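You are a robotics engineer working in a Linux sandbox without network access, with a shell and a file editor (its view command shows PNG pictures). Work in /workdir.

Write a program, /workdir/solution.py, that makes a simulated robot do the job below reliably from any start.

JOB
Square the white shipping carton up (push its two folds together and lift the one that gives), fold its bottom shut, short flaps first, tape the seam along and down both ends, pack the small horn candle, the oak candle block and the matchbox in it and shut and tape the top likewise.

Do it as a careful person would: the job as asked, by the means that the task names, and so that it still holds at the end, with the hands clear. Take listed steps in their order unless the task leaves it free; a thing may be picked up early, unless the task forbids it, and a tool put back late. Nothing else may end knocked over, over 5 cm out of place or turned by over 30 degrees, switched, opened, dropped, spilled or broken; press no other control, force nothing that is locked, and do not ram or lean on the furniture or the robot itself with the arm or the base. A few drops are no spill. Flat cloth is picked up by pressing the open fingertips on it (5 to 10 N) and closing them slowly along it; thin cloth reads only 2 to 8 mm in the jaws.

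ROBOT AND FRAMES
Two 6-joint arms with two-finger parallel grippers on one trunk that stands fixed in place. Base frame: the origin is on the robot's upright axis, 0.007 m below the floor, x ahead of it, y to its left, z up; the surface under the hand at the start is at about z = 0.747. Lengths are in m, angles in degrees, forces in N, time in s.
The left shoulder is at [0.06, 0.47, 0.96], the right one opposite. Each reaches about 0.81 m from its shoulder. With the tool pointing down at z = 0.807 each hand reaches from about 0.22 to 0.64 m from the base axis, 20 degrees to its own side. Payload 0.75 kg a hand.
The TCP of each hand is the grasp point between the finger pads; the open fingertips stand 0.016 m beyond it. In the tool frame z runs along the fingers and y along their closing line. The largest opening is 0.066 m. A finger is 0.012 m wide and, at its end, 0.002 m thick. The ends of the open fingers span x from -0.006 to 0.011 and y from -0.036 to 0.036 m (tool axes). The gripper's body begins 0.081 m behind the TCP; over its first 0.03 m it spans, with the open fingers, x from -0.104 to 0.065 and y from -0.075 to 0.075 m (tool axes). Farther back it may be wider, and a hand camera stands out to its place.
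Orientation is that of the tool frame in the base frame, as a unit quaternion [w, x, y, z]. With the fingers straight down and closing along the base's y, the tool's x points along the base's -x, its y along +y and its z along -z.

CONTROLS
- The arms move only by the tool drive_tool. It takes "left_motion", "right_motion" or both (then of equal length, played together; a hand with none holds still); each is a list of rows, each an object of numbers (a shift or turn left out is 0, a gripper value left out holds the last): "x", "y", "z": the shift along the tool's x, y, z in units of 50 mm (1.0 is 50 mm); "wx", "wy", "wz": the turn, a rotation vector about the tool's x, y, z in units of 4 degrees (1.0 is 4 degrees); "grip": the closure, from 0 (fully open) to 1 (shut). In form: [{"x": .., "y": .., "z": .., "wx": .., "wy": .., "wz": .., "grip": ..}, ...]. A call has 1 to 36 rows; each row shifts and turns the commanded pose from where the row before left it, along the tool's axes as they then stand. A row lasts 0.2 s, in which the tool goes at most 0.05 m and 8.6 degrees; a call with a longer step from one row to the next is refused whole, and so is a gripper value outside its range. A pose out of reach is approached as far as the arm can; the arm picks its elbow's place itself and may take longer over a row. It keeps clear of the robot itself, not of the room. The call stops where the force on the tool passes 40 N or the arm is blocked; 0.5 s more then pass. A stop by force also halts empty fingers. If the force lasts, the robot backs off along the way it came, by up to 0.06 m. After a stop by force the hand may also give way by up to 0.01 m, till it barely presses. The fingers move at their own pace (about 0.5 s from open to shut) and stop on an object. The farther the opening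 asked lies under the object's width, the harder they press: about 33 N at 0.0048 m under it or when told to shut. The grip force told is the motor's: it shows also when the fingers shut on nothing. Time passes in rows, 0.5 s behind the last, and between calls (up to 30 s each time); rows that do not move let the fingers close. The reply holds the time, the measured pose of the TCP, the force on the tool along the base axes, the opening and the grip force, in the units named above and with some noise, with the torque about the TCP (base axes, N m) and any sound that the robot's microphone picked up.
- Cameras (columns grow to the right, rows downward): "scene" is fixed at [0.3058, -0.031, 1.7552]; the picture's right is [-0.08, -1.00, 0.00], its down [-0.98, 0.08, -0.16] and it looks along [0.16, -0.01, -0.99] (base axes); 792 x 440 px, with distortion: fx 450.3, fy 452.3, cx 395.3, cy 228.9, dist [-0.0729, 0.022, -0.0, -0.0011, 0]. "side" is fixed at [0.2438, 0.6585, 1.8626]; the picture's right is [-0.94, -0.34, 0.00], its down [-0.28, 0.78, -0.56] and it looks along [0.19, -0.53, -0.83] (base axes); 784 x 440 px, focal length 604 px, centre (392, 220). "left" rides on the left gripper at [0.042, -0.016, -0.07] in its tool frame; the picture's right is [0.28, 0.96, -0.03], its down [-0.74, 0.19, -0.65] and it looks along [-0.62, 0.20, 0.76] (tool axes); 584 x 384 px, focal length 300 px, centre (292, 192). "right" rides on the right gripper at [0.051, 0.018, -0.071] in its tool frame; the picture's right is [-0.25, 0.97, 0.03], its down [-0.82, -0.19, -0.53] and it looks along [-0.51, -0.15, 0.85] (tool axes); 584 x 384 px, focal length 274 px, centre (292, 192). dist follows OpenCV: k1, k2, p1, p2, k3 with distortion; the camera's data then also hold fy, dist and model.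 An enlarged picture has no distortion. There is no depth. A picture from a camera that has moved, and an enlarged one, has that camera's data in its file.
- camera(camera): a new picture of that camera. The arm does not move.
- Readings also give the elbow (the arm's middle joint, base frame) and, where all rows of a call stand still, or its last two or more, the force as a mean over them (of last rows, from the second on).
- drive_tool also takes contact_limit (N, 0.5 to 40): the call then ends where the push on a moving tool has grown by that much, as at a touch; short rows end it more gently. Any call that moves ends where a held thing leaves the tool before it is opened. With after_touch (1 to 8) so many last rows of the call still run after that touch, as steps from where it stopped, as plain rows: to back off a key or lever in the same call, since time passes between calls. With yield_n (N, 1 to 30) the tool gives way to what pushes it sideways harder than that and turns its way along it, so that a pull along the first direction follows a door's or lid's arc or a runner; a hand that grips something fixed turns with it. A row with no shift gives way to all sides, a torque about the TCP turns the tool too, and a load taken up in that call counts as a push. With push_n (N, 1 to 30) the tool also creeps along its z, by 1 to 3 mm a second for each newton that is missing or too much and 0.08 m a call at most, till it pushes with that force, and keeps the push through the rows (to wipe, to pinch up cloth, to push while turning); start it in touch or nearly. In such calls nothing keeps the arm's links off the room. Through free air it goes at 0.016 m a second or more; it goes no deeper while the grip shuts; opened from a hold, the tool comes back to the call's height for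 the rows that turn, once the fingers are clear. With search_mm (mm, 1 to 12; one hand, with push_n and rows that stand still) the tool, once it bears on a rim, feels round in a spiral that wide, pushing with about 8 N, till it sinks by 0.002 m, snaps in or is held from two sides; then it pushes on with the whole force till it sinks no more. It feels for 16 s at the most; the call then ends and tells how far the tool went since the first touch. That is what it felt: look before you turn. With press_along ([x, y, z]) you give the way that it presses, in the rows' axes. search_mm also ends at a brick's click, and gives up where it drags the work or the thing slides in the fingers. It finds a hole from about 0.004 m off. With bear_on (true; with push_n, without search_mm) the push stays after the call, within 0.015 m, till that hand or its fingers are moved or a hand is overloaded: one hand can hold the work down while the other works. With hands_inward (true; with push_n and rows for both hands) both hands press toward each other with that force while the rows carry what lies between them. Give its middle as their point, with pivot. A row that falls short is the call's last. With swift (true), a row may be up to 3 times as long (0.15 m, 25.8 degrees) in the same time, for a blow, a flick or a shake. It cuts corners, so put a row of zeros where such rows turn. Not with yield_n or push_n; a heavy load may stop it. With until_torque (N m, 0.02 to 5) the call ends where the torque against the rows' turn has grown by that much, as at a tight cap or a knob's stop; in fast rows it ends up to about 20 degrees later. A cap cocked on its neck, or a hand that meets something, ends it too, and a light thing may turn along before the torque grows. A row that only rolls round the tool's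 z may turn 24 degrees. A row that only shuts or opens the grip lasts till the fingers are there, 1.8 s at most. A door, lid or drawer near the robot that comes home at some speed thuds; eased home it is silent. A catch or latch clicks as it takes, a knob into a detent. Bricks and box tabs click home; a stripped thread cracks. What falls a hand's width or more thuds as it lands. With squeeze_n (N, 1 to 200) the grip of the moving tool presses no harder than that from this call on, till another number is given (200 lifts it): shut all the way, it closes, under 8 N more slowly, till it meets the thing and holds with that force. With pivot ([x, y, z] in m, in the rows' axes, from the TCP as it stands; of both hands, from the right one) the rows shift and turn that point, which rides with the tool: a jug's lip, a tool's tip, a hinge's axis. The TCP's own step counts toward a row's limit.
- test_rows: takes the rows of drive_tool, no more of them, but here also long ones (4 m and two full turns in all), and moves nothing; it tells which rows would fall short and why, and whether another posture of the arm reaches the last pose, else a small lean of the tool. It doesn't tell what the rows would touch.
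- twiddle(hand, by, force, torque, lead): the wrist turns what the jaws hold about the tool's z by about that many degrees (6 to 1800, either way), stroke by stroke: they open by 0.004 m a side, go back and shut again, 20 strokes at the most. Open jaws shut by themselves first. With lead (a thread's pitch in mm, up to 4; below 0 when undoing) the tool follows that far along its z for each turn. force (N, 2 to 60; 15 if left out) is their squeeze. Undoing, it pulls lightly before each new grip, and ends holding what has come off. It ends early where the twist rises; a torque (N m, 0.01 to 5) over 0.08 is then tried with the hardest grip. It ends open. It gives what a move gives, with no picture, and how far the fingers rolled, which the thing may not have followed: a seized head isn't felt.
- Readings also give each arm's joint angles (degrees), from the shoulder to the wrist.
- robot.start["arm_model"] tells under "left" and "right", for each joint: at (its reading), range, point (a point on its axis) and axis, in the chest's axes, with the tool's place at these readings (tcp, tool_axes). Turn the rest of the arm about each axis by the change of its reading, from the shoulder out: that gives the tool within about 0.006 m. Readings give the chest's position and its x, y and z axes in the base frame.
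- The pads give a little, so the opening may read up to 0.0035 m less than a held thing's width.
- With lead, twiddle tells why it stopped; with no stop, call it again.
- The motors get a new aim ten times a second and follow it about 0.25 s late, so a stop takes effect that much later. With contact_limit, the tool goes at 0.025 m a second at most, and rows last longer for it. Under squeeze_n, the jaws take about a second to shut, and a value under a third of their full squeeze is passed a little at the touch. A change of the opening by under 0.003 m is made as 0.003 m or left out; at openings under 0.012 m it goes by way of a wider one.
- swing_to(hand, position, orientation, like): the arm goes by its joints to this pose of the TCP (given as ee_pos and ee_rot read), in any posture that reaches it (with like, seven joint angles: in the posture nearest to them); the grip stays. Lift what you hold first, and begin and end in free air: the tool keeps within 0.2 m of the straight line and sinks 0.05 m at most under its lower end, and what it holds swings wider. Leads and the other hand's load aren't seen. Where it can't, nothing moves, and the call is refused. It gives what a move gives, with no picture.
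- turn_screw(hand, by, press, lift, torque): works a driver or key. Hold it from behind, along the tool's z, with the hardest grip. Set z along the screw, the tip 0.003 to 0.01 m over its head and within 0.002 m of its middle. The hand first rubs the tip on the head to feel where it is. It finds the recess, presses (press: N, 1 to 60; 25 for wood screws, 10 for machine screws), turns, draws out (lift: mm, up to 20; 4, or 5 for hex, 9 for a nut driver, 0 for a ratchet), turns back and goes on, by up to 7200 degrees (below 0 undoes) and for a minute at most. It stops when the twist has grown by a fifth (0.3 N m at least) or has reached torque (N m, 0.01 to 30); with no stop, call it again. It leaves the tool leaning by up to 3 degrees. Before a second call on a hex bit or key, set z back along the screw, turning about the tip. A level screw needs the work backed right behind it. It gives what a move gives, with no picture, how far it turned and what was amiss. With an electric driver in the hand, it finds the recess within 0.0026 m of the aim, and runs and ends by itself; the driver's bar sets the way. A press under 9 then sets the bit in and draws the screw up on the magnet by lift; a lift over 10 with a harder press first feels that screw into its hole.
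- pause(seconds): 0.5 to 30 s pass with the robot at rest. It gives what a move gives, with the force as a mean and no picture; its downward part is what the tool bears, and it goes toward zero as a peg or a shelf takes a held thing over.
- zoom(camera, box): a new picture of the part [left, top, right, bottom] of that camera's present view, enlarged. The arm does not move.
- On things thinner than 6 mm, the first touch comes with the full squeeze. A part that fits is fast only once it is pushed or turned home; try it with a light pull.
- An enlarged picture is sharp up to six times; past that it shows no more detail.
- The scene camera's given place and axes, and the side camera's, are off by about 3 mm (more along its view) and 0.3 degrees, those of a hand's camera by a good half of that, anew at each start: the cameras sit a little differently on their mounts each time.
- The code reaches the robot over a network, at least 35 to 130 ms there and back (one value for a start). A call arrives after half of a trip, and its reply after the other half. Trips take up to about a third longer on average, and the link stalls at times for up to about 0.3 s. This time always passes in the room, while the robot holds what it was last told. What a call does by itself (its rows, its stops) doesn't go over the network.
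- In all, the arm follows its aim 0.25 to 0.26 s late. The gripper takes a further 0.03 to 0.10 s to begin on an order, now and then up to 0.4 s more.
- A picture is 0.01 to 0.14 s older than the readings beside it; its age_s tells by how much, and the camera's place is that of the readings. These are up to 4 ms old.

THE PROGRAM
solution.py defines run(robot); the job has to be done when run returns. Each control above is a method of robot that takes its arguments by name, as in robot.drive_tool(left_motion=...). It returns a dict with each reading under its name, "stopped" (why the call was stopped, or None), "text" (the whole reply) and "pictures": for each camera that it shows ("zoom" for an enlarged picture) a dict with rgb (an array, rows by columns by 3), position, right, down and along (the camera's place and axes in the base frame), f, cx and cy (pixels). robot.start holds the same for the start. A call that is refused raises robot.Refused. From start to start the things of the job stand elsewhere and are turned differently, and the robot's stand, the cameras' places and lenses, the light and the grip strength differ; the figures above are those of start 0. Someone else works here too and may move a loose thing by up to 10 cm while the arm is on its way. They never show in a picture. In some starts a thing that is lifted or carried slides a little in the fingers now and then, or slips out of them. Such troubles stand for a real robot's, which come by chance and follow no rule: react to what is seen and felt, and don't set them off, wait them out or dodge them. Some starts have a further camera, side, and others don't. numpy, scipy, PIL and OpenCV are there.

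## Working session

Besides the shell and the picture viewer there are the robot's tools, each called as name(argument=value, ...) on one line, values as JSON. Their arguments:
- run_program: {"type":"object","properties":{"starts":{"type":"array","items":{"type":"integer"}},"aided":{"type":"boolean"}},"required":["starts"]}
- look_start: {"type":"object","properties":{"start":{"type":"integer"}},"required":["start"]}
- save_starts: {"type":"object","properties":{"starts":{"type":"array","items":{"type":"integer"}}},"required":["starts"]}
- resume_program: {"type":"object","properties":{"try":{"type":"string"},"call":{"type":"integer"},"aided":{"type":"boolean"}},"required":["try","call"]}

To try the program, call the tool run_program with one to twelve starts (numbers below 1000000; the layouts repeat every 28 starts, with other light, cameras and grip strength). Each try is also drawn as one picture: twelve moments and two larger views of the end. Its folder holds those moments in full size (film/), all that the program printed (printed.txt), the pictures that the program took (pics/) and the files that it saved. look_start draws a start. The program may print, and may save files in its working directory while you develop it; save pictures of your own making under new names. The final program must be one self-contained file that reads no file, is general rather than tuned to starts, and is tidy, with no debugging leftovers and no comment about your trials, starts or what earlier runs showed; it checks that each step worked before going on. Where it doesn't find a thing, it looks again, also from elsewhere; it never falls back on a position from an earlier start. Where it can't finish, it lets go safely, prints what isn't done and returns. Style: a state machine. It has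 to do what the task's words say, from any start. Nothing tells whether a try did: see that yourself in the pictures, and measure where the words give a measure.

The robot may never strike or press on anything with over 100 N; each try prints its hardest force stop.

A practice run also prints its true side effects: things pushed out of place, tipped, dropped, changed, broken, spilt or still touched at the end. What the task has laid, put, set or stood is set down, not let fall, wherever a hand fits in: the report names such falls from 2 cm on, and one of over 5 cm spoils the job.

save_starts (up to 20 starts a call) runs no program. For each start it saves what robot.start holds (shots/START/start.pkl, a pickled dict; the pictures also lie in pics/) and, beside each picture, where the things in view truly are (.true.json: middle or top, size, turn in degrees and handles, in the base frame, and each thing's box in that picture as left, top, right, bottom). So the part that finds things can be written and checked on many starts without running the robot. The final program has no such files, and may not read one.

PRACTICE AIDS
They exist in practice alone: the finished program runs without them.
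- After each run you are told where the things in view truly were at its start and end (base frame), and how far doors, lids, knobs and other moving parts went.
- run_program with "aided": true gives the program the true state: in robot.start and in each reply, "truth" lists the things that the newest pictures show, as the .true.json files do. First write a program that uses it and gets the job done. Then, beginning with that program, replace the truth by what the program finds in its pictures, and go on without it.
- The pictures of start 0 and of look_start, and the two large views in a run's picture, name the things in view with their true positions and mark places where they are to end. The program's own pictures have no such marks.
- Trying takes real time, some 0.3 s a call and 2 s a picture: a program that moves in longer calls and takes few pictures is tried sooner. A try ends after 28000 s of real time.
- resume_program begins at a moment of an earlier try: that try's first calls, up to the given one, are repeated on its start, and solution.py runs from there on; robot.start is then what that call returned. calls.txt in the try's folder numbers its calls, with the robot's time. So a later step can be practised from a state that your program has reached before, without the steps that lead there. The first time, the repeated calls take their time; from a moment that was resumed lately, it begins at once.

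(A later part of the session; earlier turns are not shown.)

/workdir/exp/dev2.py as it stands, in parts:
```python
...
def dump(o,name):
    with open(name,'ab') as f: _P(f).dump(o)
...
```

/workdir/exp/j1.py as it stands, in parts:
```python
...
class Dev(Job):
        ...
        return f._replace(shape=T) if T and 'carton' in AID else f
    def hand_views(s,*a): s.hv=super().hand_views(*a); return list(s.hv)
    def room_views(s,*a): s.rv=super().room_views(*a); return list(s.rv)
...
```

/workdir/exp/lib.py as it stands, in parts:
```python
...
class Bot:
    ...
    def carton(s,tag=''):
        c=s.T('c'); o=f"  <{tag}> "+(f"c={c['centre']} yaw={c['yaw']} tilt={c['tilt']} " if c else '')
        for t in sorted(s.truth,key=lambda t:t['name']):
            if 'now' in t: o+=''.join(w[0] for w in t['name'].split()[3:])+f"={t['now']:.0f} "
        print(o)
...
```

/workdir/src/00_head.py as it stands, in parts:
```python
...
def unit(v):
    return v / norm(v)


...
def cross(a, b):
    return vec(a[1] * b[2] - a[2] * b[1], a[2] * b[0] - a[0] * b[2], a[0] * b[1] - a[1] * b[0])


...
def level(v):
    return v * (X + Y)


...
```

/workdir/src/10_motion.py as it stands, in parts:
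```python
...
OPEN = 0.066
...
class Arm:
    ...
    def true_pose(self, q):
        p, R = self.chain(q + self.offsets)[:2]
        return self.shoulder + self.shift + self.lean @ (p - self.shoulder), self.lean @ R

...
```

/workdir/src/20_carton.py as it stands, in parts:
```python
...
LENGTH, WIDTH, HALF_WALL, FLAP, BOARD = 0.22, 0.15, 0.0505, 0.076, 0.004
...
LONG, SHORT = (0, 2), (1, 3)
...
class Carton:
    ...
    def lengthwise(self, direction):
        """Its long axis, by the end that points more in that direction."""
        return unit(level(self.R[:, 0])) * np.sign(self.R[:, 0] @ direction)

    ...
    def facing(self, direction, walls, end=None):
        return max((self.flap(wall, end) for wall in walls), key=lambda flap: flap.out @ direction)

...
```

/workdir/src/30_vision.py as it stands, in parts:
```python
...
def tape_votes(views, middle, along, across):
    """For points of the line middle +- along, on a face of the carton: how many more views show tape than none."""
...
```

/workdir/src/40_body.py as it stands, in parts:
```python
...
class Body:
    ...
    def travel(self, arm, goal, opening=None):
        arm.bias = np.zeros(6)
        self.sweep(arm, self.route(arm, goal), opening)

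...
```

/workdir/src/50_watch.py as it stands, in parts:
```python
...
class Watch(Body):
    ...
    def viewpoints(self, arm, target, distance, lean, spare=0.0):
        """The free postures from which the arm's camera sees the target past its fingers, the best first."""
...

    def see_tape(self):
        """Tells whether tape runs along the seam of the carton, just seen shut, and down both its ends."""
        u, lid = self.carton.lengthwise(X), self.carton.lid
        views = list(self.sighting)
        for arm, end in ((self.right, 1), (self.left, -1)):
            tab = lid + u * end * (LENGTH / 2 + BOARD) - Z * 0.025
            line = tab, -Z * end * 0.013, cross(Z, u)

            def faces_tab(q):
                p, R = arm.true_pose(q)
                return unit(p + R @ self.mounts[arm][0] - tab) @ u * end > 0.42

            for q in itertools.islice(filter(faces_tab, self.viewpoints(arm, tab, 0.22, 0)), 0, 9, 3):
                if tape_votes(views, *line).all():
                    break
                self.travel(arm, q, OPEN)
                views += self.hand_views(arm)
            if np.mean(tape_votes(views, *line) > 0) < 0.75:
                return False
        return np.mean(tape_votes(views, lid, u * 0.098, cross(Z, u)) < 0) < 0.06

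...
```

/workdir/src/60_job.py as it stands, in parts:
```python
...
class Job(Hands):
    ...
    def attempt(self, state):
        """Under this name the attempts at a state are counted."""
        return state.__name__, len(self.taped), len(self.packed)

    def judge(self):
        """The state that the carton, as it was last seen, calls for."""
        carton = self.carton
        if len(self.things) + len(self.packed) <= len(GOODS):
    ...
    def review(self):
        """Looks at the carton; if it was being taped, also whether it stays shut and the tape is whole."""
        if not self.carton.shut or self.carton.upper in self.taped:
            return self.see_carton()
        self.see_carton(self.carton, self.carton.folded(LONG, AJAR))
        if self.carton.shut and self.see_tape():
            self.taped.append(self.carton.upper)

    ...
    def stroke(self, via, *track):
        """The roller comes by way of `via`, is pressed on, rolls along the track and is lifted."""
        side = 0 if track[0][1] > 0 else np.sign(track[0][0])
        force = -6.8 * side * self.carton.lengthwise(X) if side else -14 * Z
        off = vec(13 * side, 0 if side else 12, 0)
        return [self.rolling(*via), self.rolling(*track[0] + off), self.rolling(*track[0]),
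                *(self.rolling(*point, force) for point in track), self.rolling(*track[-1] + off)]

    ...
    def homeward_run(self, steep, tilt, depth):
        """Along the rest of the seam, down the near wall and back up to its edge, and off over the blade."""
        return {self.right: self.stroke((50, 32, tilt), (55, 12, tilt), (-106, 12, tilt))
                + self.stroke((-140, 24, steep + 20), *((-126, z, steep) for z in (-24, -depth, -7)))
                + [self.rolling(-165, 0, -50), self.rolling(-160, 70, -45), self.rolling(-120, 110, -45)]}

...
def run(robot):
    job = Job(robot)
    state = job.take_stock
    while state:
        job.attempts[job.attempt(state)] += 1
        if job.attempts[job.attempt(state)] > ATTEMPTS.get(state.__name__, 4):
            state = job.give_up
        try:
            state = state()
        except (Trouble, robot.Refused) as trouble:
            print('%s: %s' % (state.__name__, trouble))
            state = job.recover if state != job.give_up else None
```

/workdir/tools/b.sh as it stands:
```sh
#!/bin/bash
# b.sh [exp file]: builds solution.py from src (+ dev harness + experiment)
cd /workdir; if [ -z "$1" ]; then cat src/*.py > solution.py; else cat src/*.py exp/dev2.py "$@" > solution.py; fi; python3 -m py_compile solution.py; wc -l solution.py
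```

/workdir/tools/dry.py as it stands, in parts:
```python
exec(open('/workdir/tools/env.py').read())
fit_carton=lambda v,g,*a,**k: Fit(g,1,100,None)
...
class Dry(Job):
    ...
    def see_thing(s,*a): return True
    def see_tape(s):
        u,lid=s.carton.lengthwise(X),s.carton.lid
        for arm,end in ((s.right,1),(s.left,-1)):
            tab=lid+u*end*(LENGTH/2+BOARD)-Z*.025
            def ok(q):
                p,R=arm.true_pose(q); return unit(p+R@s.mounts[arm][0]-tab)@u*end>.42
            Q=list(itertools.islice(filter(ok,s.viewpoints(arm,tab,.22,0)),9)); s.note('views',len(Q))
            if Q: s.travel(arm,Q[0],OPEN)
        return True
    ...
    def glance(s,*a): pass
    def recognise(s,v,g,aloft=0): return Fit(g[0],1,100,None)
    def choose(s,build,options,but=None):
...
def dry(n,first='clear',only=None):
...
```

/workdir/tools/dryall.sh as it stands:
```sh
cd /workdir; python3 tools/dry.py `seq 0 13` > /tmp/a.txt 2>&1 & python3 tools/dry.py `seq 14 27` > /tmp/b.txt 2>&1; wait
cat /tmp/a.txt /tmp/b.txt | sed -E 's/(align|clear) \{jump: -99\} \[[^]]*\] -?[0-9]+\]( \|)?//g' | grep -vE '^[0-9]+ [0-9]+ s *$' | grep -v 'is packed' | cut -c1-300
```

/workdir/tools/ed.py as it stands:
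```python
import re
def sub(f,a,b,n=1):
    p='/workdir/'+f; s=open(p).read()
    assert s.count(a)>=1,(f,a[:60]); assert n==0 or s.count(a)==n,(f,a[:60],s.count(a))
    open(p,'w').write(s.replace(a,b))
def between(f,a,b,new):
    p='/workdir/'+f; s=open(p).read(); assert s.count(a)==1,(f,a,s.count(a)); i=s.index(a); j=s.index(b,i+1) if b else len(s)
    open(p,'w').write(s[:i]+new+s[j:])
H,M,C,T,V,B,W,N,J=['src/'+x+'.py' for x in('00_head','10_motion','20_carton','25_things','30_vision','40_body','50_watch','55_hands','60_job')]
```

```bash
cd /workdir && cat > /tmp/e.py <<'E'
exec(open('/workdir/tools/ed.py').read())
between(W,"    def see_tape(self):","    def recognise(",'''    def see_tape(self, depth):
        """Tells whether tape runs along the seam of the carton, just seen shut, and so far down both its ends."""
        u, lid = self.carton.lengthwise(X), self.carton.lid
        views = list(self.sighting)
        for arm, end in ((self.right, u), (self.left, -u)):
            wall = self.carton.facing(end, SHORT)
            tab = level(wall.hinge + wall.out * BOARD / 2) + Z * (lid[2] - (depth + 0.011) / 2)
            line = tab, -Z * (depth - 0.011) / 2, cross(Z, wall.out)

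            def faces_tab(q):
                p, R = arm.true_pose(q)
                return unit(p + R @ self.mounts[arm][0] - tab) @ wall.out > 0.42

            for q in itertools.islice(filter(faces_tab, self.viewpoints(arm, tab, 0.22, 0)), 0, 9, 3):
                if tape_votes(views, *line).all():
                    break
                self.travel(arm, q, OPEN)
                views += self.hand_views(arm)
            votes = tape_votes(views, *line)
            if votes.min() < 0 or np.mean(votes > 0) < 0.6:
                return False
        return np.mean(tape_votes(views, lid, u * 0.098, cross(Z, u)) < 0) < 0.06

''')
sub(J,"self.carton.shut and self.see_tape():","self.carton.shut and self.see_tape(0.051 if self.tries(self.tape) < 3 else 0.035):")
sub(J,'''        return state.__name__, len(self.taped), len(self.packed)
''','''        return state.__name__, len(self.taped), len(self.packed)

    def tries(self, state):
        return self.attempts[self.attempt(state)]
''')
import re
p='/workdir/'+J; s=open(p).read(); s=re.sub(r"self\.attempts\[self\.attempt\((self\.\w+)\)\]",r"self.tries(\1)",s); s=s.replace("if job.attempts[job.attempt(state)] >","if job.tries(state) >"); open(p,'w').write(s)
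sub(J,"""        return {self.right: self.stroke((50, 32, tilt)""","""        first = 24 if self.tries(self.tape) % 2 else 40
        return {self.right: self.stroke((50, 32, tilt)""")
sub(J,"for z in (-24, -depth, -7)","for z in (-first, -depth, -7)")
sub('exp/j1.py',"""    def see_tape(s):
        ok=super().see_tape(); dump((s.sighting+s.hv,s.carton),'tapes.pkl')""","""    def see_tape(s,d):
        s.all=[]; ok=super().see_tape(d); dump((s.sighting+s.all,s.carton),'tapes.pkl'); s.all=None""")
sub('exp/j1.py',"def hand_views(s,*a): s.hv=super().hand_views(*a); return list(s.hv)","""all=None
    def hand_views(s,*a):
        s.hv=super().hand_views(*a)
        if s.all is not None: s.all+=s.hv
        return list(s.hv)""")
sub('tools/dry.py',"def see_tape(s):","def see_tape(s,d):")
E
python3 /tmp/e.py; bash tools/b.sh exp/j1.py; bash tools/dryall.sh; python3 tools/smoke.py 3 | tail -3; grep -B2 -A2 "unseen" runs/065_start21[07]/log.txt | cut -c1-150; du -sh runs; df -h /workdir | tail -1
```

```text
2518 solution.py
679 t900 give_up
685 t911 END

runs/065_start210/log.txt-79 t127 clear
runs/065_start210/log.txt-92 t137   close Block [452 104 734] 5 [48.3 25.8 -0.3] y2.3 k1.001
runs/065_start210/log.txt:92 t137   unseen Block
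runs/065_start210/log.txt-99 t145   refind Block [423 150 734] 3 [ 0.9 -1.1 -0.1] y-0.1 k0.999
runs/065_start210/log.txt-121 t174 clear
--
runs/065_start217/log.txt-76 t123 clear
runs/065_start217/log.txt-86 t132   close Block [469  73 744] -8 [-11.  -62.1   0.3] y-4.1 k0.999
runs/065_start217/log.txt:86 t132   unseen Block
runs/065_start217/log.txt-93 t139   refind Block [485 133 743] -4 [ 0.1 -0.9 -0.2] y-0.3 k0.999
runs/065_start217/log.txt-111 t165 clear
14G	runs
/dev/vda        252G   16G   66G  20% /
```

run_program(starts=[218,219,220,222,226,229,213], aided=true)

```text
start 218: the program ran to its end; ended at 1043 s after 673 calls; force stops 0; side effects: none; picture: runs/066_start218/film.png
truly, at the start (base frame, m): white shipping carton middle [0.486, 0.02, 0.747], turned -120.0 degrees; small horn candle middle [0.35, 0.227, 0.759], turned 104.0 degrees; white shipping carton inside top [0.447, 0.042, 0.823], turned -120.0 degrees; oak candle block middle [0.514, 0.277, 0.763], turned -171.0 degrees; matchbox middle [0.651, 0.234, 0.756], turned 69.0 degrees; white shipping carton back bottom flap middle [0.335, -0.066, 0.756], turned to 0.0 degrees (shut 90.0, open 0.0); white shipping carton right bottom flap middle [0.321, -0.099, 0.749], turned to -0.0 degrees (shut 90.0, open 0.0); white shipping carton back wall middle [0.412, -0.11, 0.756], turned to 178.0 degrees (shut 90.0, open 0.0); white shipping carton front bottom flap middle [0.409, 0.064, 0.747], turned to 0.0 degrees (shut 90.0, open 0.0); white shipping carton left bottom flap middle [0.43, 0.092, 0.753], turned to 0.0 degrees (shut 90.0, open 0.0); folded blue t-shirt middle [0.407, 0.411, 0.776], turned -88.0 degrees; white shipping carton back top flap middle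 [0.489, -0.154, 0.756], turned to 0.0 degrees (shut 90.0, open 0.0); white shipping carton left wall middle [0.504, 0.05, 0.753], turned to 2.0 degrees (shut 90.0, open 0.0); folded blue t-shirt middle [0.417, 0.415, 0.755], turned -90.0 degrees; white shipping carton front top flap middle [0.564, -0.024, 0.747], turned to 0.0 degrees (shut 90.0, open 0.0); white shipping carton left top flap middle [0.577, 0.009, 0.753], turned to 0.0 degrees (shut 90.0, open 0.0)
truly, at the end (base frame, m): white shipping carton middle [0.303, 0.041, 0.871], turned -86.0 degrees; small horn candle middle [0.452, 0.645, 0.759], turned 87.0 degrees; white shipping carton inside top [0.38, 0.047, 0.916], turned -86.0 degrees; oak candle block middle [0.514, 0.277, 0.763], turned -171.0 degrees; matchbox middle [0.627, 0.661, 0.756], turned 14.0 degrees; folded blue t-shirt middle [0.407, 0.411, 0.776], turned -88.0 degrees; folded blue t-shirt middle [0.417, 0.415, 0.755], turned -90.0 degrees; white shipping carton left wall middle [0.372, 0.155, 0.871], turned to 87.7 degrees (shut 90.0, open 0.0); white shipping carton left bottom flap middle [0.374, 0.117, 0.918], turned to 90.5 degrees (shut 90.0, open 0.0); red tape gun middle [0.569, -0.415, 0.774], turned 35.0 degrees; white shipping carton left top flap middle [0.372, 0.156, 0.786], turned to -0.7 degrees (shut 90.0, open 0.0); white shipping carton right wall middle [0.388, -0.068, 0.871], turned to 87.7 degrees (shut 90.0, open 0.0); white shipping carton back bottom flap middle [0.419, 0.043, 0.921], turned to 90.3 degrees (shut 90.0, open 0.0); blue t-shirt middle [0.684, 0.406, 0.777], its own corners (two of the hem, then the upper outer ends) [[0.763, 0.412, 0.746], [0.691, 0.402, 0.746], [0.633, 0.504, 0.746], [0.74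, 0.33, 0.746]], the middle of its top edge [0.6, 0.427, 0.75], 20% lying open; white shipping carton front bottom flap middle [0.341, 0.044, 0.922], turned to 90.4 degrees (shut 90.0, open 0.0); white shipping carton right bottom flap middle [0.386, -0.03, 0.918], turned to 90.6 degrees (shut 90.0, open 0.0)
truly, parts that move: white shipping carton back bottom flap turns from 90 (shut) to 0 (open) degrees: 0 at the start, -7.7 to 90.3 on the way, 90.3 at the end; white shipping carton right bottom flap turns from 90 (shut) to 0 (open) degrees: -0 at the start, -0.2 to 145.9 on the way, 90.6 at the end; white shipping carton back wall turns from 90 (shut) to 0 (open) degrees: 178 at the start, 45 to 178 on the way, 92.3 at the end; white shipping carton front bottom flap turns from 90 (shut) to 0 (open) degrees: 0 at the start, -0.4 to 90.4 on the way, 90.4 at the end; white shipping carton left bottom flap turns from 90 (shut) to 0 (open) degrees: 0 at the start, -0.1 to 148.4 on the way, 90.5 at the end; white shipping carton back top flap turns from 90 (shut) to 0 (open) degrees: 0 at the start, -0.3 to 18.5 on the way, 8.5 at the end; white shipping carton left wall turns from 90 (shut) to 0 (open) degrees: 2 at the start, 2 to 135 on the way, 87.7 at the end; white shipping carton front top flap turns from 90 (shut) to 0 (open) degrees: 0 at the start, -6.6 to 2.5 on the way, -0.8 at the end
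Not done: shutting and taping the bottom, packing the horn candle, packing the candle block, packing the matchbox, shutting and taping the top

start 219: the program ran to its end; ended at 1356 s after 808 calls; force stops 0; side effects: none; picture: runs/066_start219/film.png
truly, at the start (base frame, m): white shipping carton middle [0.47, -0.087, 0.751], turned -69.0 degrees; small horn candle middle [0.418, 0.156, 0.764], turned 107.0 degrees; white shipping carton inside top [0.428, -0.103, 0.827], turned -69.0 degrees; oak candle block middle [0.552, 0.164, 0.768], turned -91.0 degrees; matchbox middle [0.684, 0.154, 0.76], turned 35.0 degrees; white shipping carton left bottom flap middle [0.378, -0.084, 0.757], turned to 0.0 degrees (shut 90.0, open 0.0); white shipping carton left wall middle [0.457, -0.054, 0.757], turned to 2.0 degrees (shut 90.0, open 0.0); white shipping carton front bottom flap middle [0.387, -0.119, 0.751], turned to 0.0 degrees (shut 90.0, open 0.0); white shipping carton back bottom flap middle [0.44, -0.259, 0.76], turned to 0.0 degrees (shut 90.0, open 0.0); white shipping carton left top flap middle [0.537, -0.024, 0.757], turned to 0.0 degrees (shut 90.0, open 0.0); white shipping carton right bottom flap middle [0.456, -0.29, 0.753], turned to -0.0 degrees (shut 90.0, open 0.0); folded blue t-shirt middle [0.486, 0.347, 0.78], turned -90.0 degrees; white shipping carton front top flap middle [0.553, -0.056, 0.751], turned to 0.0 degrees (shut 90.0, open 0.0); white shipping carton back wall middle [0.523, -0.228, 0.76], turned to 178.0 degrees (shut 90.0, open 0.0); folded blue t-shirt middle [0.496, 0.35, 0.759], turned -93.0 degrees; white shipping carton right wall middle [0.535, -0.261, 0.753], turned to 2.0 degrees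 (shut 90.0, open 0.0)
truly, at the end (base frame, m): white shipping carton middle [0.45, -0.03, 0.801], turned -40.0 degrees; small horn candle middle [0.369, -0.094, 0.77], turned 45.0 degrees; white shipping carton inside top [0.4, -0.089, 0.757], turned -40.0 degrees; oak candle block middle [0.414, -0.056, 0.773], turned 142.0 degrees; matchbox middle [0.477, -0.099, 0.767], turned -39.0 degrees; folded blue t-shirt middle [0.486, 0.347, 0.78], turned -90.0 degrees; folded blue t-shirt middle [0.496, 0.35, 0.759], turned -93.0 degrees; red tape gun middle [0.537, -0.461, 0.778], turned -19.0 degrees; white shipping carton right top flap middle [0.459, -0.139, 0.848], turned to 90.1 degrees (shut 90.0, open 0.0); white shipping carton back top flap middle [0.381, -0.123, 0.852], turned to 90.3 degrees (shut 90.0, open 0.0); white shipping carton back wall middle [0.356, -0.152, 0.801], turned to 92.6 degrees (shut 90.0, open 0.0); white shipping carton right wall middle [0.489, -0.163, 0.801], turned to 87.4 degrees (shut 90.0, open 0.0); white shipping carton right bottom flap middle [0.459, -0.139, 0.754], turned to 89.7 degrees (shut 90.0, open 0.0); white shipping carton front top flap middle [0.425, -0.059, 0.852], turned to 90.3 degrees (shut 90.0, open 0.0); white shipping carton back bottom flap middle [0.381, -0.123, 0.751], turned to 90.0 degrees (shut 90.0, open 0.0); white shipping carton left top flap middle [0.347, -0.042, 0.848], turned to 90.2 degrees (shut 90.0, open 0.0)
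truly, parts that move: white shipping carton left bottom flap turns from 90 (shut) to 0 (open) degrees: 0 at the start, -5.6 to 147.6 on the way, 89.7 at the end; white shipping carton left wall turns from 90 (shut) to 0 (open) degrees: 2 at the start, 2 to 135 on the way, 87.4 at the end; white shipping carton front bottom flap turns from 90 (shut) to 0 (open) degrees: 0 at the start, -3.9 to 90.3 on the way, 90 at the end; white shipping carton back bottom flap turns from 90 (shut) to 0 (open) degrees: 0 at the start, -6.4 to 90.3 on the way, 90 at the end; white shipping carton left top flap turns from 90 (shut) to 0 (open) degrees: 0 at the start, -42.9 to 148.7 on the way, 90.2 at the end; white shipping carton right bottom flap turns from 90 (shut) to 0 (open) degrees: -0 at the start, -0.6 to 146.4 on the way, 89.7 at the end; white shipping carton front top flap turns from 90 (shut) to 0 (open) degrees: 0 at the start, -38.8 to 90.3 on the way, 90.3 at the end; white shipping carton back wall turns from 90 (shut) to 0 (open) degrees: 178 at the start, 45 to 178 on the way, 92.6 at the end
The carton is packed, shut and taped.

start 220: the program ran to its end; ended at 743 s after 481 calls; force stops 0; side effects: none; picture: runs/066_start220/film.png
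truly, at the start (base frame, m): white shipping carton middle [0.414, -0.097, 0.75], turned -93.0 degrees; small horn candle middle [0.376, 0.108, 0.763], turned 106.0 degrees; white shipping carton inside top [0.37, -0.095, 0.827], turned -93.0 degrees; oak candle block middle [0.568, 0.101, 0.766], turned -91.0 degrees; matchbox middle [0.583, 0.008, 0.76], turned -83.0 degrees; white shipping carton left bottom flap middle [0.331, -0.058, 0.757], turned to 0.0 degrees (shut 90.0, open 0.0); white shipping carton front bottom flap middle [0.326, -0.093, 0.75], turned to 0.0 degrees (shut 90.0, open 0.0); folded blue t-shirt middle [0.425, 0.295, 0.78], turned -86.0 degrees; white shipping carton back bottom flap middle [0.319, -0.243, 0.759], turned to 0.0 degrees (shut 90.0, open 0.0); folded blue t-shirt middle [0.435, 0.299, 0.759], turned -89.0 degrees; white shipping carton left wall middle [0.416, -0.062, 0.757], turned to 2.0 degrees (shut 90.0, open 0.0); white shipping carton right bottom flap middle [0.321, -0.278, 0.753], turned to -0.0 degrees (shut 90.0, open 0.0); white shipping carton back wall middle [0.408, -0.247, 0.759], turned to 178.0 degrees (shut 90.0, open 0.0); white shipping carton right wall middle [0.406, -0.282, 0.753], turned to 2.0 degrees (shut 90.0, open 0.0); white shipping carton left top flap middle [0.501, -0.066, 0.757], turned to 0.0 degrees (shut 90.0, open 0.0); white shipping carton front top flap middle [0.503, -0.101, 0.75], turned to 0.0 degrees (shut 90.0, open 0.0)
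truly, at the end (base frame, m): white shipping carton middle [0.433, -0.02, 0.801], turned -94.0 degrees; small horn candle middle [0.454, 0.578, 0.763], turned 89.0 degrees; white shipping carton inside top [0.357, -0.014, 0.756], turned -94.0 degrees; oak candle block middle [0.496, 0.682, 0.766], turned -90.0 degrees; matchbox middle [0.625, 0.513, 0.76], turned 4.0 degrees; folded blue t-shirt middle [0.425, 0.295, 0.78], turned -86.0 degrees; folded blue t-shirt middle [0.435, 0.299, 0.759], turned -89.0 degrees; white shipping carton right top flap middle [0.348, -0.127, 0.886], turned to 0.3 degrees (shut 90.0, open 0.0); red tape gun middle [0.576, -0.509, 0.778], turned 45.0 degrees; white shipping carton left top flap middle [0.364, 0.096, 0.886], turned to 0.1 degrees (shut 90.0, open 0.0); white shipping carton right wall middle [0.348, -0.128, 0.801], turned to 88.4 degrees (shut 90.0, open 0.0); white shipping carton left wall middle [0.364, 0.096, 0.801], turned to 88.4 degrees (shut 90.0, open 0.0); blue t-shirt middle [0.703, 0.296, 0.78], its own corners (two of the hem, then the upper outer ends) [[0.781, 0.304, 0.75], [0.71, 0.293, 0.75], [0.65, 0.393, 0.75], [0.76, 0.222, 0.75]], the middle of its top edge [0.618, 0.315, 0.754], 20% lying open; white shipping carton front top flap middle [0.43, -0.019, 0.89], turned to 4.5 degrees (shut 90.0, open 0.0); white shipping carton right bottom flap middle [0.35, -0.089, 0.754], turned to 89.9 degrees (shut 90.0, open 0.0); white shipping carton back top flap middle [0.279, -0.012, 0.89], turned to -1.4 degrees (shut 90.0, open 0.0)
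truly, parts that move: white shipping carton left bottom flap turns from 90 (shut) to 0 (open) degrees: 0 at the start, -0.5 to 149.2 on the way, 89.9 at the end; white shipping carton front bottom flap turns from 90 (shut) to 0 (open) degrees: 0 at the start, -1 to 90.3 on the way, 90.2 at the end; white shipping carton back bottom flap turns from 90 (shut) to 0 (open) degrees: 0 at the start, -7.5 to 90.4 on the way, 90.2 at the end; white shipping carton left wall turns from 90 (shut) to 0 (open) degrees: 2 at the start, 2 to 135 on the way, 88.4 at the end; white shipping carton right bottom flap turns from 90 (shut) to 0 (open) degrees: -0 at the start, -0.4 to 141.5 on the way, 89.9 at the end; white shipping carton back wall turns from 90 (shut) to 0 (open) degrees: 178 at the start, 45 to 178 on the way, 91.6 at the end; white shipping carton right wall turns from 90 (shut) to 0 (open) degrees: 2 at the start, 2 to 135 on the way, 88.4 at the end; white shipping carton left top flap turns from 90 (shut) to 0 (open) degrees: 0 at the start, -0.6 to 2.5 on the way, 0.1 at the end
Not done: packing the horn candle, packing the candle block, packing the matchbox, shutting and taping the top

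start 222: the program ran to its end; ended at 1547 s after 960 calls; force stops 0; side effects: none; picture: runs/066_start222/film.png
truly, at the start (base frame, m): white shipping carton middle [0.403, -0.142, 0.735], turned -89.0 degrees; small horn candle middle [0.382, 0.113, 0.747], turned 100.0 degrees; white shipping carton inside top [0.359, -0.143, 0.811], turned -89.0 degrees; oak candle block middle [0.593, 0.138, 0.75], turned 23.0 degrees; matchbox middle [0.498, 0.051, 0.744], turned 152.0 degrees; white shipping carton back top flap middle [0.495, -0.29, 0.744], turned to 0.0 degrees (shut 90.0, open 0.0); white shipping carton back wall middle [0.406, -0.292, 0.744], turned to 178.0 degrees (shut 90.0, open 0.0); red tape gun middle [0.472, -0.463, 0.762], turned -6.0 degrees; white shipping carton back bottom flap middle [0.317, -0.293, 0.744], turned to 0.0 degrees (shut 90.0, open 0.0); white shipping carton front top flap middle [0.492, -0.14, 0.735], turned to 0.0 degrees (shut 90.0, open 0.0); white shipping carton left top flap middle [0.487, -0.105, 0.741], turned to 0.0 degrees (shut 90.0, open 0.0); white shipping carton left wall middle [0.402, -0.107, 0.741], turned to 2.0 degrees (shut 90.0, open 0.0); white shipping carton front bottom flap middle [0.314, -0.143, 0.735], turned to 0.0 degrees (shut 90.0, open 0.0); white shipping carton left bottom flap middle [0.318, -0.108, 0.741], turned to 0.0 degrees (shut 90.0, open 0.0); carton leaflet middle [0.78, -0.185, 0.866], turned -92.0 degrees; folded blue t-shirt middle [0.377, 0.294, 0.764], turned -87.0 degrees
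truly, at the end (base frame, m): white shipping carton middle [0.458, -0.035, 0.785], turned -41.0 degrees; small horn candle middle [0.376, -0.092, 0.752], turned 47.0 degrees; white shipping carton inside top [0.408, -0.093, 0.741], turned -41.0 degrees; oak candle block middle [0.421, -0.058, 0.755], turned -39.0 degrees; matchbox middle [0.479, -0.103, 0.751], turned 140.0 degrees; folded blue t-shirt middle [0.377, 0.294, 0.764], turned -87.0 degrees; red tape gun middle [0.447, -0.489, 0.762], turned -17.0 degrees; folded blue t-shirt middle [0.387, 0.299, 0.743], turned -90.0 degrees; white shipping carton right top flap middle [0.465, -0.145, 0.832], turned to 90.0 degrees (shut 90.0, open 0.0); white shipping carton back top flap middle [0.388, -0.127, 0.836], turned to 90.3 degrees (shut 90.0, open 0.0); white shipping carton back wall middle [0.363, -0.156, 0.785], turned to 92.6 degrees (shut 90.0, open 0.0); white shipping carton right wall middle [0.495, -0.168, 0.785], turned to 87.4 degrees (shut 90.0, open 0.0); blue t-shirt middle [0.654, 0.291, 0.765], its own corners (two of the hem, then the upper outer ends) [[0.733, 0.297, 0.734], [0.661, 0.287, 0.734], [0.602, 0.388, 0.734], [0.71, 0.215, 0.734]], the middle of its top edge [0.57, 0.312, 0.738], 20% lying open; white shipping carton front top flap middle [0.433, -0.064, 0.836], turned to 90.3 degrees (shut 90.0, open 0.0); white shipping carton back bottom flap middle [0.388, -0.127, 0.735], turned to 90.0 degrees (shut 90.0, open 0.0); white shipping carton left top flap middle [0.355, -0.046, 0.832], turned to 90.0 degrees (shut 90.0, open 0.0)
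truly, parts that move: white shipping carton back top flap turns from 90 (shut) to 0 (open) degrees: 0 at the start, -40.4 to 90.3 on the way, 90.3 at the end; white shipping carton back wall turns from 90 (shut) to 0 (open) degrees: 178 at the start, 45 to 178 on the way, 92.6 at the end; white shipping carton back bottom flap turns from 90 (shut) to 0 (open) degrees: 0 at the start, -7.2 to 90.3 on the way, 90 at the end; white shipping carton front top flap turns from 90 (shut) to 0 (open) degrees: 0 at the start, -39.9 to 90.3 on the way, 90.3 at the end; white shipping carton left top flap turns from 90 (shut) to 0 (open) degrees: 0 at the start, -43 to 144.3 on the way, 90 at the end; white shipping carton left wall turns from 90 (shut) to 0 (open) degrees: 2 at the start, 2 to 135 on the way, 87.4 at the end; white shipping carton front bottom flap turns from 90 (shut) to 0 (open) degrees: 0 at the start, -0.6 to 90.3 on the way, 90 at the end; white shipping carton left bottom flap turns from 90 (shut) to 0 (open) degrees: 0 at the start, -1.3 to 148.8 on the way, 89.7 at the end
The carton is packed, shut and taped.

start 226: the program ran to its end; ended at 1145 s after 688 calls; force stops 0; side effects: none; picture: runs/066_start226/film.png
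truly, at the start (base frame, m): white shipping carton middle [0.461, 0.027, 0.739], turned -88.0 degrees; small horn candle middle [0.392, 0.221, 0.75], turned 119.0 degrees; white shipping carton inside top [0.417, 0.026, 0.815], turned -88.0 degrees; oak candle block middle [0.59, 0.253, 0.756], turned 78.0 degrees; matchbox middle [0.576, 0.166, 0.747], turned 165.0 degrees; folded blue t-shirt middle [0.436, 0.414, 0.768], turned -83.0 degrees; folded blue t-shirt middle [0.446, 0.419, 0.747], turned -86.0 degrees; white shipping carton back bottom flap middle [0.377, -0.126, 0.748], turned to 0.0 degrees (shut 90.0, open 0.0); white shipping carton front bottom flap middle [0.372, 0.024, 0.739], turned to 0.0 degrees (shut 90.0, open 0.0); white shipping carton left bottom flap middle [0.375, 0.059, 0.745], turned to 0.0 degrees (shut 90.0, open 0.0); white shipping carton back wall middle [0.466, -0.123, 0.748], turned to 178.0 degrees (shut 90.0, open 0.0); white shipping carton left wall middle [0.46, 0.062, 0.745], turned to 2.0 degrees (shut 90.0, open 0.0); blue t-shirt middle [0.713, 0.432, 0.769], its own corners (two of the hem, then the upper outer ends) [[0.791, 0.445, 0.738], [0.72, 0.429, 0.738], [0.654, 0.525, 0.738], [0.775, 0.361, 0.738]], the middle of its top edge [0.627, 0.446, 0.742], 20% lying open; white shipping carton left top flap middle [0.545, 0.065, 0.745], turned to 0.0 degrees (shut 90.0, open 0.0); white shipping carton back top flap middle [0.554, -0.12, 0.748], turned to 0.0 degrees (shut 90.0, open 0.0); white shipping carton front top flap middle [0.55, 0.03, 0.739], turned to 0.0 degrees (shut 90.0, open 0.0)
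truly, at the end (base frame, m): white shipping carton middle [0.453, -0.026, 0.789], turned -40.0 degrees; small horn candle middle [0.372, -0.091, 0.761], turned 55.0 degrees; white shipping carton inside top [0.404, -0.085, 0.745], turned -40.0 degrees; oak candle block middle [0.416, -0.054, 0.762], turned 50.0 degrees; matchbox middle [0.477, -0.097, 0.755], turned 141.0 degrees; folded blue t-shirt middle [0.436, 0.414, 0.768], turned -83.0 degrees; folded blue t-shirt middle [0.446, 0.419, 0.747], turned -86.0 degrees; red tape gun middle [0.51, -0.301, 0.766], turned -10.0 degrees; white shipping carton right top flap middle [0.462, -0.136, 0.836], turned to 90.2 degrees (shut 90.0, open 0.0); white shipping carton back top flap middle [0.384, -0.119, 0.84], turned to 90.3 degrees (shut 90.0, open 0.0); white shipping carton back wall middle [0.359, -0.148, 0.789], turned to 92.5 degrees (shut 90.0, open 0.0); white shipping carton right wall middle [0.492, -0.159, 0.789], turned to 87.5 degrees (shut 90.0, open 0.0); white shipping carton front top flap middle [0.428, -0.056, 0.84], turned to 90.3 degrees (shut 90.0, open 0.0); white shipping carton back bottom flap middle [0.384, -0.119, 0.739], turned to 90.0 degrees (shut 90.0, open 0.0); blue t-shirt middle [0.713, 0.432, 0.769], its own corners (two of the hem, then the upper outer ends) [[0.791, 0.445, 0.738], [0.72, 0.429, 0.738], [0.654, 0.525, 0.738], [0.775, 0.361, 0.738]], the middle of its top edge [0.627, 0.446, 0.742], 20% lying open; white shipping carton left top flap middle [0.351, -0.039, 0.836], turned to 90.3 degrees (shut 90.0, open 0.0)
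truly, parts that move: white shipping carton back bottom flap turns from 90 (shut) to 0 (open) degrees: 0 at the start, -7.2 to 90.3 on the way, 90 at the end; white shipping carton front bottom flap turns from 90 (shut) to 0 (open) degrees: 0 at the start, -0.1 to 90.3 on the way, 90 at the end; white shipping carton left bottom flap turns from 90 (shut) to 0 (open) degrees: 0 at the start, -0.2 to 148.8 on the way, 89.7 at the end; white shipping carton back wall turns from 90 (shut) to 0 (open) degrees: 178 at the start, 45 to 178 on the way, 92.5 at the end; white shipping carton left wall turns from 90 (shut) to 0 (open) degrees: 2 at the start, 2 to 135 on the way, 87.5 at the end; white shipping carton left top flap turns from 90 (shut) to 0 (open) degrees: 0 at the start, -47.3 to 148.7 on the way, 90.3 at the end; white shipping carton back top flap turns from 90 (shut) to 0 (open) degrees: 0 at the start, -42.2 to 90.3 on the way, 90.3 at the end; white shipping carton front top flap turns from 90 (shut) to 0 (open) degrees: 0 at the start, -41.6 to 90.3 on the way, 90.3 at the end
The carton is packed, shut and taped.

start 229: the program ran to its end; ended at 1236 s after 743 calls; force stops 0; side effects: none; picture: runs/066_start229/film.png
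truly, at the start (base frame, m): white shipping carton middle [0.432, -0.222, 0.74], turned -107.0 degrees; small horn candle middle [0.349, 0.006, 0.752], turned 110.0 degrees; white shipping carton inside top [0.389, -0.209, 0.817], turned -107.0 degrees; oak candle block middle [0.508, -0.013, 0.757], turned 51.0 degrees; matchbox middle [0.592, -0.078, 0.75], turned 90.0 degrees; white shipping carton back top flap middle [0.471, -0.392, 0.749], turned to 0.0 degrees (shut 90.0, open 0.0); white shipping carton back wall middle [0.387, -0.365, 0.749], turned to 178.0 degrees (shut 90.0, open 0.0); white shipping carton back bottom flap middle [0.302, -0.338, 0.749], turned to 0.0 degrees (shut 90.0, open 0.0); white shipping carton front top flap middle [0.517, -0.249, 0.74], turned to 0.0 degrees (shut 90.0, open 0.0); white shipping carton right bottom flap middle [0.295, -0.373, 0.743], turned to -0.0 degrees (shut 90.0, open 0.0); white shipping carton left top flap middle [0.523, -0.214, 0.746], turned to 0.0 degrees (shut 90.0, open 0.0); white shipping carton left wall middle [0.442, -0.189, 0.746], turned to 2.0 degrees (shut 90.0, open 0.0); white shipping carton front bottom flap middle [0.347, -0.195, 0.74], turned to 0.0 degrees (shut 90.0, open 0.0); carton leaflet middle [0.726, -0.339, 0.871], turned -98.0 degrees; red tape gun middle [0.42, -0.58, 0.767], turned -36.0 degrees; white shipping carton left bottom flap middle [0.361, -0.163, 0.746], turned to 0.0 degrees (shut 90.0, open 0.0)
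truly, at the end (base frame, m): white shipping carton middle [0.54, -0.275, 0.894], turned 82.0 degrees; small horn candle middle [0.455, 0.575, 0.752], turned 87.0 degrees; white shipping carton inside top [0.496, -0.268, 0.817], turned 82.0 degrees; oak candle block middle [0.431, 0.451, 0.757], turned 0.0 degrees; matchbox middle [0.558, 0.45, 0.75], turned 1.0 degrees; white shipping carton left bottom flap middle [0.484, -0.338, 0.818], turned to 89.9 degrees (shut 90.0, open 0.0); white shipping carton front bottom flap middle [0.49, -0.267, 0.855], turned to 90.1 degrees (shut 90.0, open 0.0); white shipping carton left wall middle [0.524, -0.382, 0.817], turned to 87.6 degrees (shut 90.0, open 0.0); white shipping carton front top flap middle [0.628, -0.288, 0.891], turned to 4.5 degrees (shut 90.0, open 0.0); white shipping carton left top flap middle [0.608, -0.394, 0.817], turned to 1.1 degrees (shut 90.0, open 0.0); white shipping carton back bottom flap middle [0.491, -0.261, 0.778], turned to 90.2 degrees (shut 90.0, open 0.0); white shipping carton right bottom flap middle [0.505, -0.192, 0.815], turned to 89.9 degrees (shut 90.0, open 0.0); red tape gun middle [0.417, -0.58, 0.767], turned -37.0 degrees; folded blue t-shirt middle [0.421, 0.192, 0.769], turned -96.0 degrees; white shipping carton back wall middle [0.541, -0.269, 0.74], turned to 92.4 degrees (shut 90.0, open 0.0); folded blue t-shirt middle [0.432, 0.193, 0.748], turned -98.0 degrees
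truly, parts that move: white shipping carton back top flap turns from 90 (shut) to 0 (open) degrees: 0 at the start, -12.2 to 5.6 on the way, -0.1 at the end; white shipping carton back wall turns from 90 (shut) to 0 (open) degrees: 178 at the start, 45 to 178 on the way, 92.4 at the end; white shipping carton back bottom flap turns from 90 (shut) to 0 (open) degrees: 0 at the start, -7.4 to 90.3 on the way, 90.2 at the end; white shipping carton front top flap turns from 90 (shut) to 0 (open) degrees: 0 at the start, 0 to 6.3 on the way, 4.5 at the end; white shipping carton right bottom flap turns from 90 (shut) to 0 (open) degrees: -0 at the start, -0.8 to 148.3 on the way, 89.9 at the end; white shipping carton left top flap turns from 90 (shut) to 0 (open) degrees: 0 at the start, -0.5 to 2.3 on the way, 1.1 at the end; white shipping carton left wall turns from 90 (shut) to 0 (open) degrees: 2 at the start, 2 to 135 on the way, 87.6 at the end; white shipping carton front bottom flap turns from 90 (shut) to 0 (open) degrees: 0 at the start, -3.4 to 90.3 on the way, 90.1 at the end
Not done: packing the horn candle, packing the candle block, packing the matchbox, shutting and taping the top

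start 213: the program ran to its end; ended at 1214 s after 737 calls; force stops 0; side effects: none; picture: runs/066_start213/film.png
truly, at the start (base frame, m): small horn candle middle [0.458, 0.003, 0.753], turned 132.0 degrees; white shipping carton inside top [0.398, -0.223, 0.818], turned 7.0 degrees; oak candle block middle [0.392, 0.144, 0.757], turned -20.0 degrees; matchbox middle [0.588, 0.098, 0.751], turned 36.0 degrees; white shipping carton left top flap middle [0.348, -0.098, 0.748], turned to 0.0 degrees (shut 90.0, open 0.0); white shipping carton left bottom flap middle [0.368, -0.267, 0.748], turned to 0.0 degrees (shut 90.0, open 0.0); white shipping carton front top flap middle [0.382, -0.09, 0.741], turned to -0.0 degrees (shut 90.0, open 0.0); white shipping carton front bottom flap middle [0.404, -0.266, 0.741], turned to -0.0 degrees (shut 90.0, open 0.0); white shipping carton left wall middle [0.358, -0.183, 0.748], turned to 2.0 degrees (shut 90.0, open 0.0); red tape gun middle [0.465, -0.411, 0.768], turned -7.0 degrees; white shipping carton back bottom flap middle [0.553, -0.248, 0.75], turned to 0.0 degrees (shut 90.0, open 0.0); white shipping carton back wall middle [0.542, -0.16, 0.75], turned to 178.0 degrees (shut 90.0, open 0.0); white shipping carton back top flap middle [0.531, -0.072, 0.75], turned to 0.0 degrees (shut 90.0, open 0.0); folded blue t-shirt middle [0.452, 0.291, 0.771], turned -92.0 degrees; white shipping carton right bottom flap middle [0.587, -0.24, 0.744], turned to -0.0 degrees (shut 90.0, open 0.0); white shipping carton right top flap middle [0.566, -0.071, 0.744], turned to -0.0 degrees (shut 90.0, open 0.0)
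truly, at the end (base frame, m): white shipping carton middle [0.444, -0.027, 0.792], turned -36.0 degrees; small horn candle middle [0.366, -0.091, 0.758], turned 53.0 degrees; white shipping carton inside top [0.399, -0.089, 0.747], turned -36.0 degrees; oak candle block middle [0.411, -0.054, 0.762], turned -34.0 degrees; matchbox middle [0.468, -0.09, 0.758], turned -37.0 degrees; red tape gun middle [0.466, -0.421, 0.768], turned -14.0 degrees; folded blue t-shirt middle [0.452, 0.291, 0.771], turned -92.0 degrees; folded blue t-shirt middle [0.462, 0.295, 0.749], turned -95.0 degrees; white shipping carton right top flap middle [0.459, -0.134, 0.838], turned to 90.2 degrees (shut 90.0, open 0.0); white shipping carton back top flap middle [0.379, -0.122, 0.842], turned to 90.3 degrees (shut 90.0, open 0.0); white shipping carton back wall middle [0.357, -0.153, 0.792], turned to 91.7 degrees (shut 90.0, open 0.0); white shipping carton right wall middle [0.49, -0.156, 0.792], turned to 88.3 degrees (shut 90.0, open 0.0); white shipping carton front top flap middle [0.422, -0.057, 0.842], turned to 90.3 degrees (shut 90.0, open 0.0); white shipping carton right bottom flap middle [0.459, -0.134, 0.745], turned to 89.7 degrees (shut 90.0, open 0.0); white shipping carton back bottom flap middle [0.379, -0.122, 0.741], turned to 90.0 degrees (shut 90.0, open 0.0); white shipping carton left top flap middle [0.342, -0.045, 0.839], turned to 90.0 degrees (shut 90.0, open 0.0)
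truly, parts that move: white shipping carton left top flap turns from 90 (shut) to 0 (open) degrees: 0 at the start, -43.4 to 140.5 on the way, 90 at the end; white shipping carton left bottom flap turns from 90 (shut) to 0 (open) degrees: 0 at the start, -1.3 to 146.8 on the way, 89.7 at the end; white shipping carton front top flap turns from 90 (shut) to 0 (open) degrees: -0 at the start, -41.2 to 90.3 on the way, 90.3 at the end; white shipping carton front bottom flap turns from 90 (shut) to 0 (open) degrees: -0 at the start, -1.1 to 90.3 on the way, 90 at the end; white shipping carton left wall turns from 90 (shut) to 0 (open) degrees: 2 at the start, 2 to 135 on the way, 88.3 at the end; white shipping carton back bottom flap turns from 90 (shut) to 0 (open) degrees: 0 at the start, -7.6 to 90.3 on the way, 90 at the end; white shipping carton back wall turns from 90 (shut) to 0 (open) degrees: 178 at the start, 45 to 178 on the way, 91.7 at the end; white shipping carton back top flap turns from 90 (shut) to 0 (open) degrees: 0 at the start, -42.6 to 90.3 on the way, 90.3 at the end
The carton is packed, shut and taped.
```

```bash
cd /workdir; for n in 218 220 229; do echo == $n; grep -v "  find\|close\| see \[.*0\.[5-9][0-9]/.*d\[ *-*[0-2] " runs/066_start$n/log.txt | sed -n '/ tape$/,$p' | cut -c1-230 | head -42; done
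```

```text
== 218
233 t416 tape
260 t452  gun seen [0 1 0] roller [ 0  0 -6] [[-2, -1, -2], [1, -1, -2]]
  ! 273 heard: rip
  ! 281 heard: rip, rip
  ! 289 heard: snap
291 t502   probe w 0.0219 [[-1, -3, -1], [0, -3, -1]] d[-17 130  -2] r[ -1   1 -45] c-0 f[0 0 0 0]
305 t537   probe w 0.0219 [[-2, -3, 10], [5, -3, -18]] d[-21 132  -1] r[ -1   1 -47] c-0 f[0 0 0 0]
305 t537 TROUBLE the tape does not take ['lay']
305 t537 recover
324 t570  NOT TAPED
324 t570 tape
350 t607  gun seen [0 0 2] roller [ 0 -1  2] [[-1, -1, -2], [1, 0, -1]]
360 t619   probe w 0.0221 [[-1, 0, -2], [0, 0, -1]] d[4 0 1] r[  1   0 180] c-0 f[0 0 0 0]
370 t634 TROUBLE the tape does not take ['lay']
370 t634 recover
393 t667  NOT TAPED
393 t667 tape
421 t701  gun seen [0 0 1] roller [ 0 -1  0] [[0, -1, -1], [1, 0, 0]]
  ! 438 heard: rip
  ! 446 heard: rip, rip
447 t738   probe w 0.0222 [[4, 0, -3], [6, -5, 5]] d[8 1 0] r[  1   0 180] c-0 f[0 0 0 0]
449 t741   probe w 0.0222 [[4, 0, -3], [6, -5, 5]] d[0 1 1] r[  -1    0 -180] c-0 f[0 0 0 0]
449 t741 TROUBLE the work is out of reach ['reach']
449 t741 recover
  ! 454 heard: snap
471 t776  NOT TAPED
471 t776 tape
499 t810  gun seen [-1  0 -1] roller [-1 -1 -6] [[-1, -1, 0], [1, -1, 0]]
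508 t822   probe w 0.0219 [[-2, -1, 0], [0, 0, 0]] d[2 1 1] r[  1   0 180] c-0 f[0 0 0 0]
  ! 517 heard: rip
  ! 525 heard: rip, rip, rip
528 t851   probe w 0.0223 [[3, -3, 1], [4, 2, 1]] d[ 3 -2  1] r[  -1    0 -179] c-0 f[0 1 0 0]
528 t851 TROUBLE the work is out of reach ['reach']
528 t851 recover
  ! 533 heard: snap
550 t885  NOT TAPED
550 t885 tape
575 t914  gun seen [5 0 1] roller [ 5  1 -1] [[-1, -1, -1], [1, -1, -1]]
585 t926   probe w 0.0219 [[-1, -1, -1], [1, -1, -1]] d[4 1 1] r[  1   0 180] c-0 f[0 0 0 0]
  ! 592 heard: rip
  ! 598 heard: rip, rip, rip
601 t953   probe w 0.0223 [[4, -3, 0], [4, 2, 1]] d[ 1 -1  1] r[  -1    0 -180] c-0 f[0 0 0 0]
== 220
270 t461 tape
292 t495  gun seen [1 1 3] roller [1 3 0] [[-2, 0, 0], [-2, 0, -1]]
  ! 306 heard: rip
  ! 312 heard: rip, rip, rip
  ! 331 heard: rip, rip, rip
  ! 339 heard: rip, rip
  ! 341 heard: snap
361 t600  TAPED
361 t600 turn_over
  ! 391 heard: thud
398 t664 flare
398 t664   tight -90 [0, 0]
398 t664 TROUBLE the work is out of reach ['approach']
398 t664 recover
409 t676 flare
409 t676   tight -90 [0, 0]
409 t676 TROUBLE the work is out of reach ['approach']
409 t676 recover
420 t685 flare
420 t685   tight -90 [0, 0]
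420 t685 TROUBLE the work is out of reach ['approach']
420 t685 recover
431 t694 flare
431 t694   tight -90 [0, 0]
431 t694 TROUBLE the work is out of reach ['approach']
431 t694 recover
442 t704 flare
442 t704   tight -90 [0, 0]
442 t704 TROUBLE the work is out of reach ['approach']
442 t704 recover
453 t713 flare
453 t713   tight -90 [0, 0]
453 t713 TROUBLE the work is out of reach ['approach']
453 t713 recover
464 t722 flare
464 t722   tight -90 [0, 0]
464 t722 TROUBLE the work is out of reach ['approach']
464 t722 recover
475 t731 give_up
481 t743 END
== 229
337 t581 tape
362 t618  gun seen [ 1 -1  1] roller [ 1 -1 -4] [[-2, 1, -2], [-1, 1, -2]]
  ! 378 heard: rip
  ! 386 heard: rip, rip, rip
  ! 403 heard: rip, rip, rip, rip
  ! 409 heard: rip, rip
  ! 411 heard: snap
431 t724  TAPED
431 t724 turn_over
STOPPED 449 758.9 stopped in row 22 (left hand): the held thing left the tool; the commanded pose is now the measured one
  ! 449 heard: thud
451 t761 TROUBLE stopped in row 22 (left hand): the held thing left the tool; the commanded pose is now the measured one ['move', 'play', 'play']
451 t761 recover
465 t777 align
483 t805  glance moved d[ 17 -14   0] r[0 0 0] c-0 f[ 0 -1  0  1] d[ 1 -1  0] r[-104  146   -1] c-1 f[0 0 0 0]
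501 t828  glance moved d[-20 -57   1] r[ 0  0 -5] c0 f[0 0 0 1] d[ 1 -1  1] r[-91 155  -1] c-0 f[-3  0  0  1]
512 t846   felt [11.5, 4.5]
523 t867 align
534 t884   felt [10.2, 2.8]
545 t905 align
556 t921   felt [9.6, 2.9]
567 t943 align
578 t959   felt [11.5, 3.5]
589 t980 align
600 t997   felt [11.4, 2.8]
611 t1018 align
622 t1035   felt [8.5, 2.4]
633 t1056 align
644 t1072   felt [6.1, 3.0]
655 t1094 stand_up
655 t1094   tight -3 [40, 12]
664 t1114 TROUBLE the flap is not in the jaws ['pinch']
664 t1114 recover
675 t1125 stand_up
684 t1144 TROUBLE the flap is not in the jaws ['pinch']
684 t1144 recover
695 t1156 stand_up
705 t1178 TROUBLE the flap is not in the jaws ['pinch']
705 t1178 recover
716 t1190 stand_up
726 t1213 TROUBLE the flap is not in the jaws ['pinch']
726 t1213 recover
```

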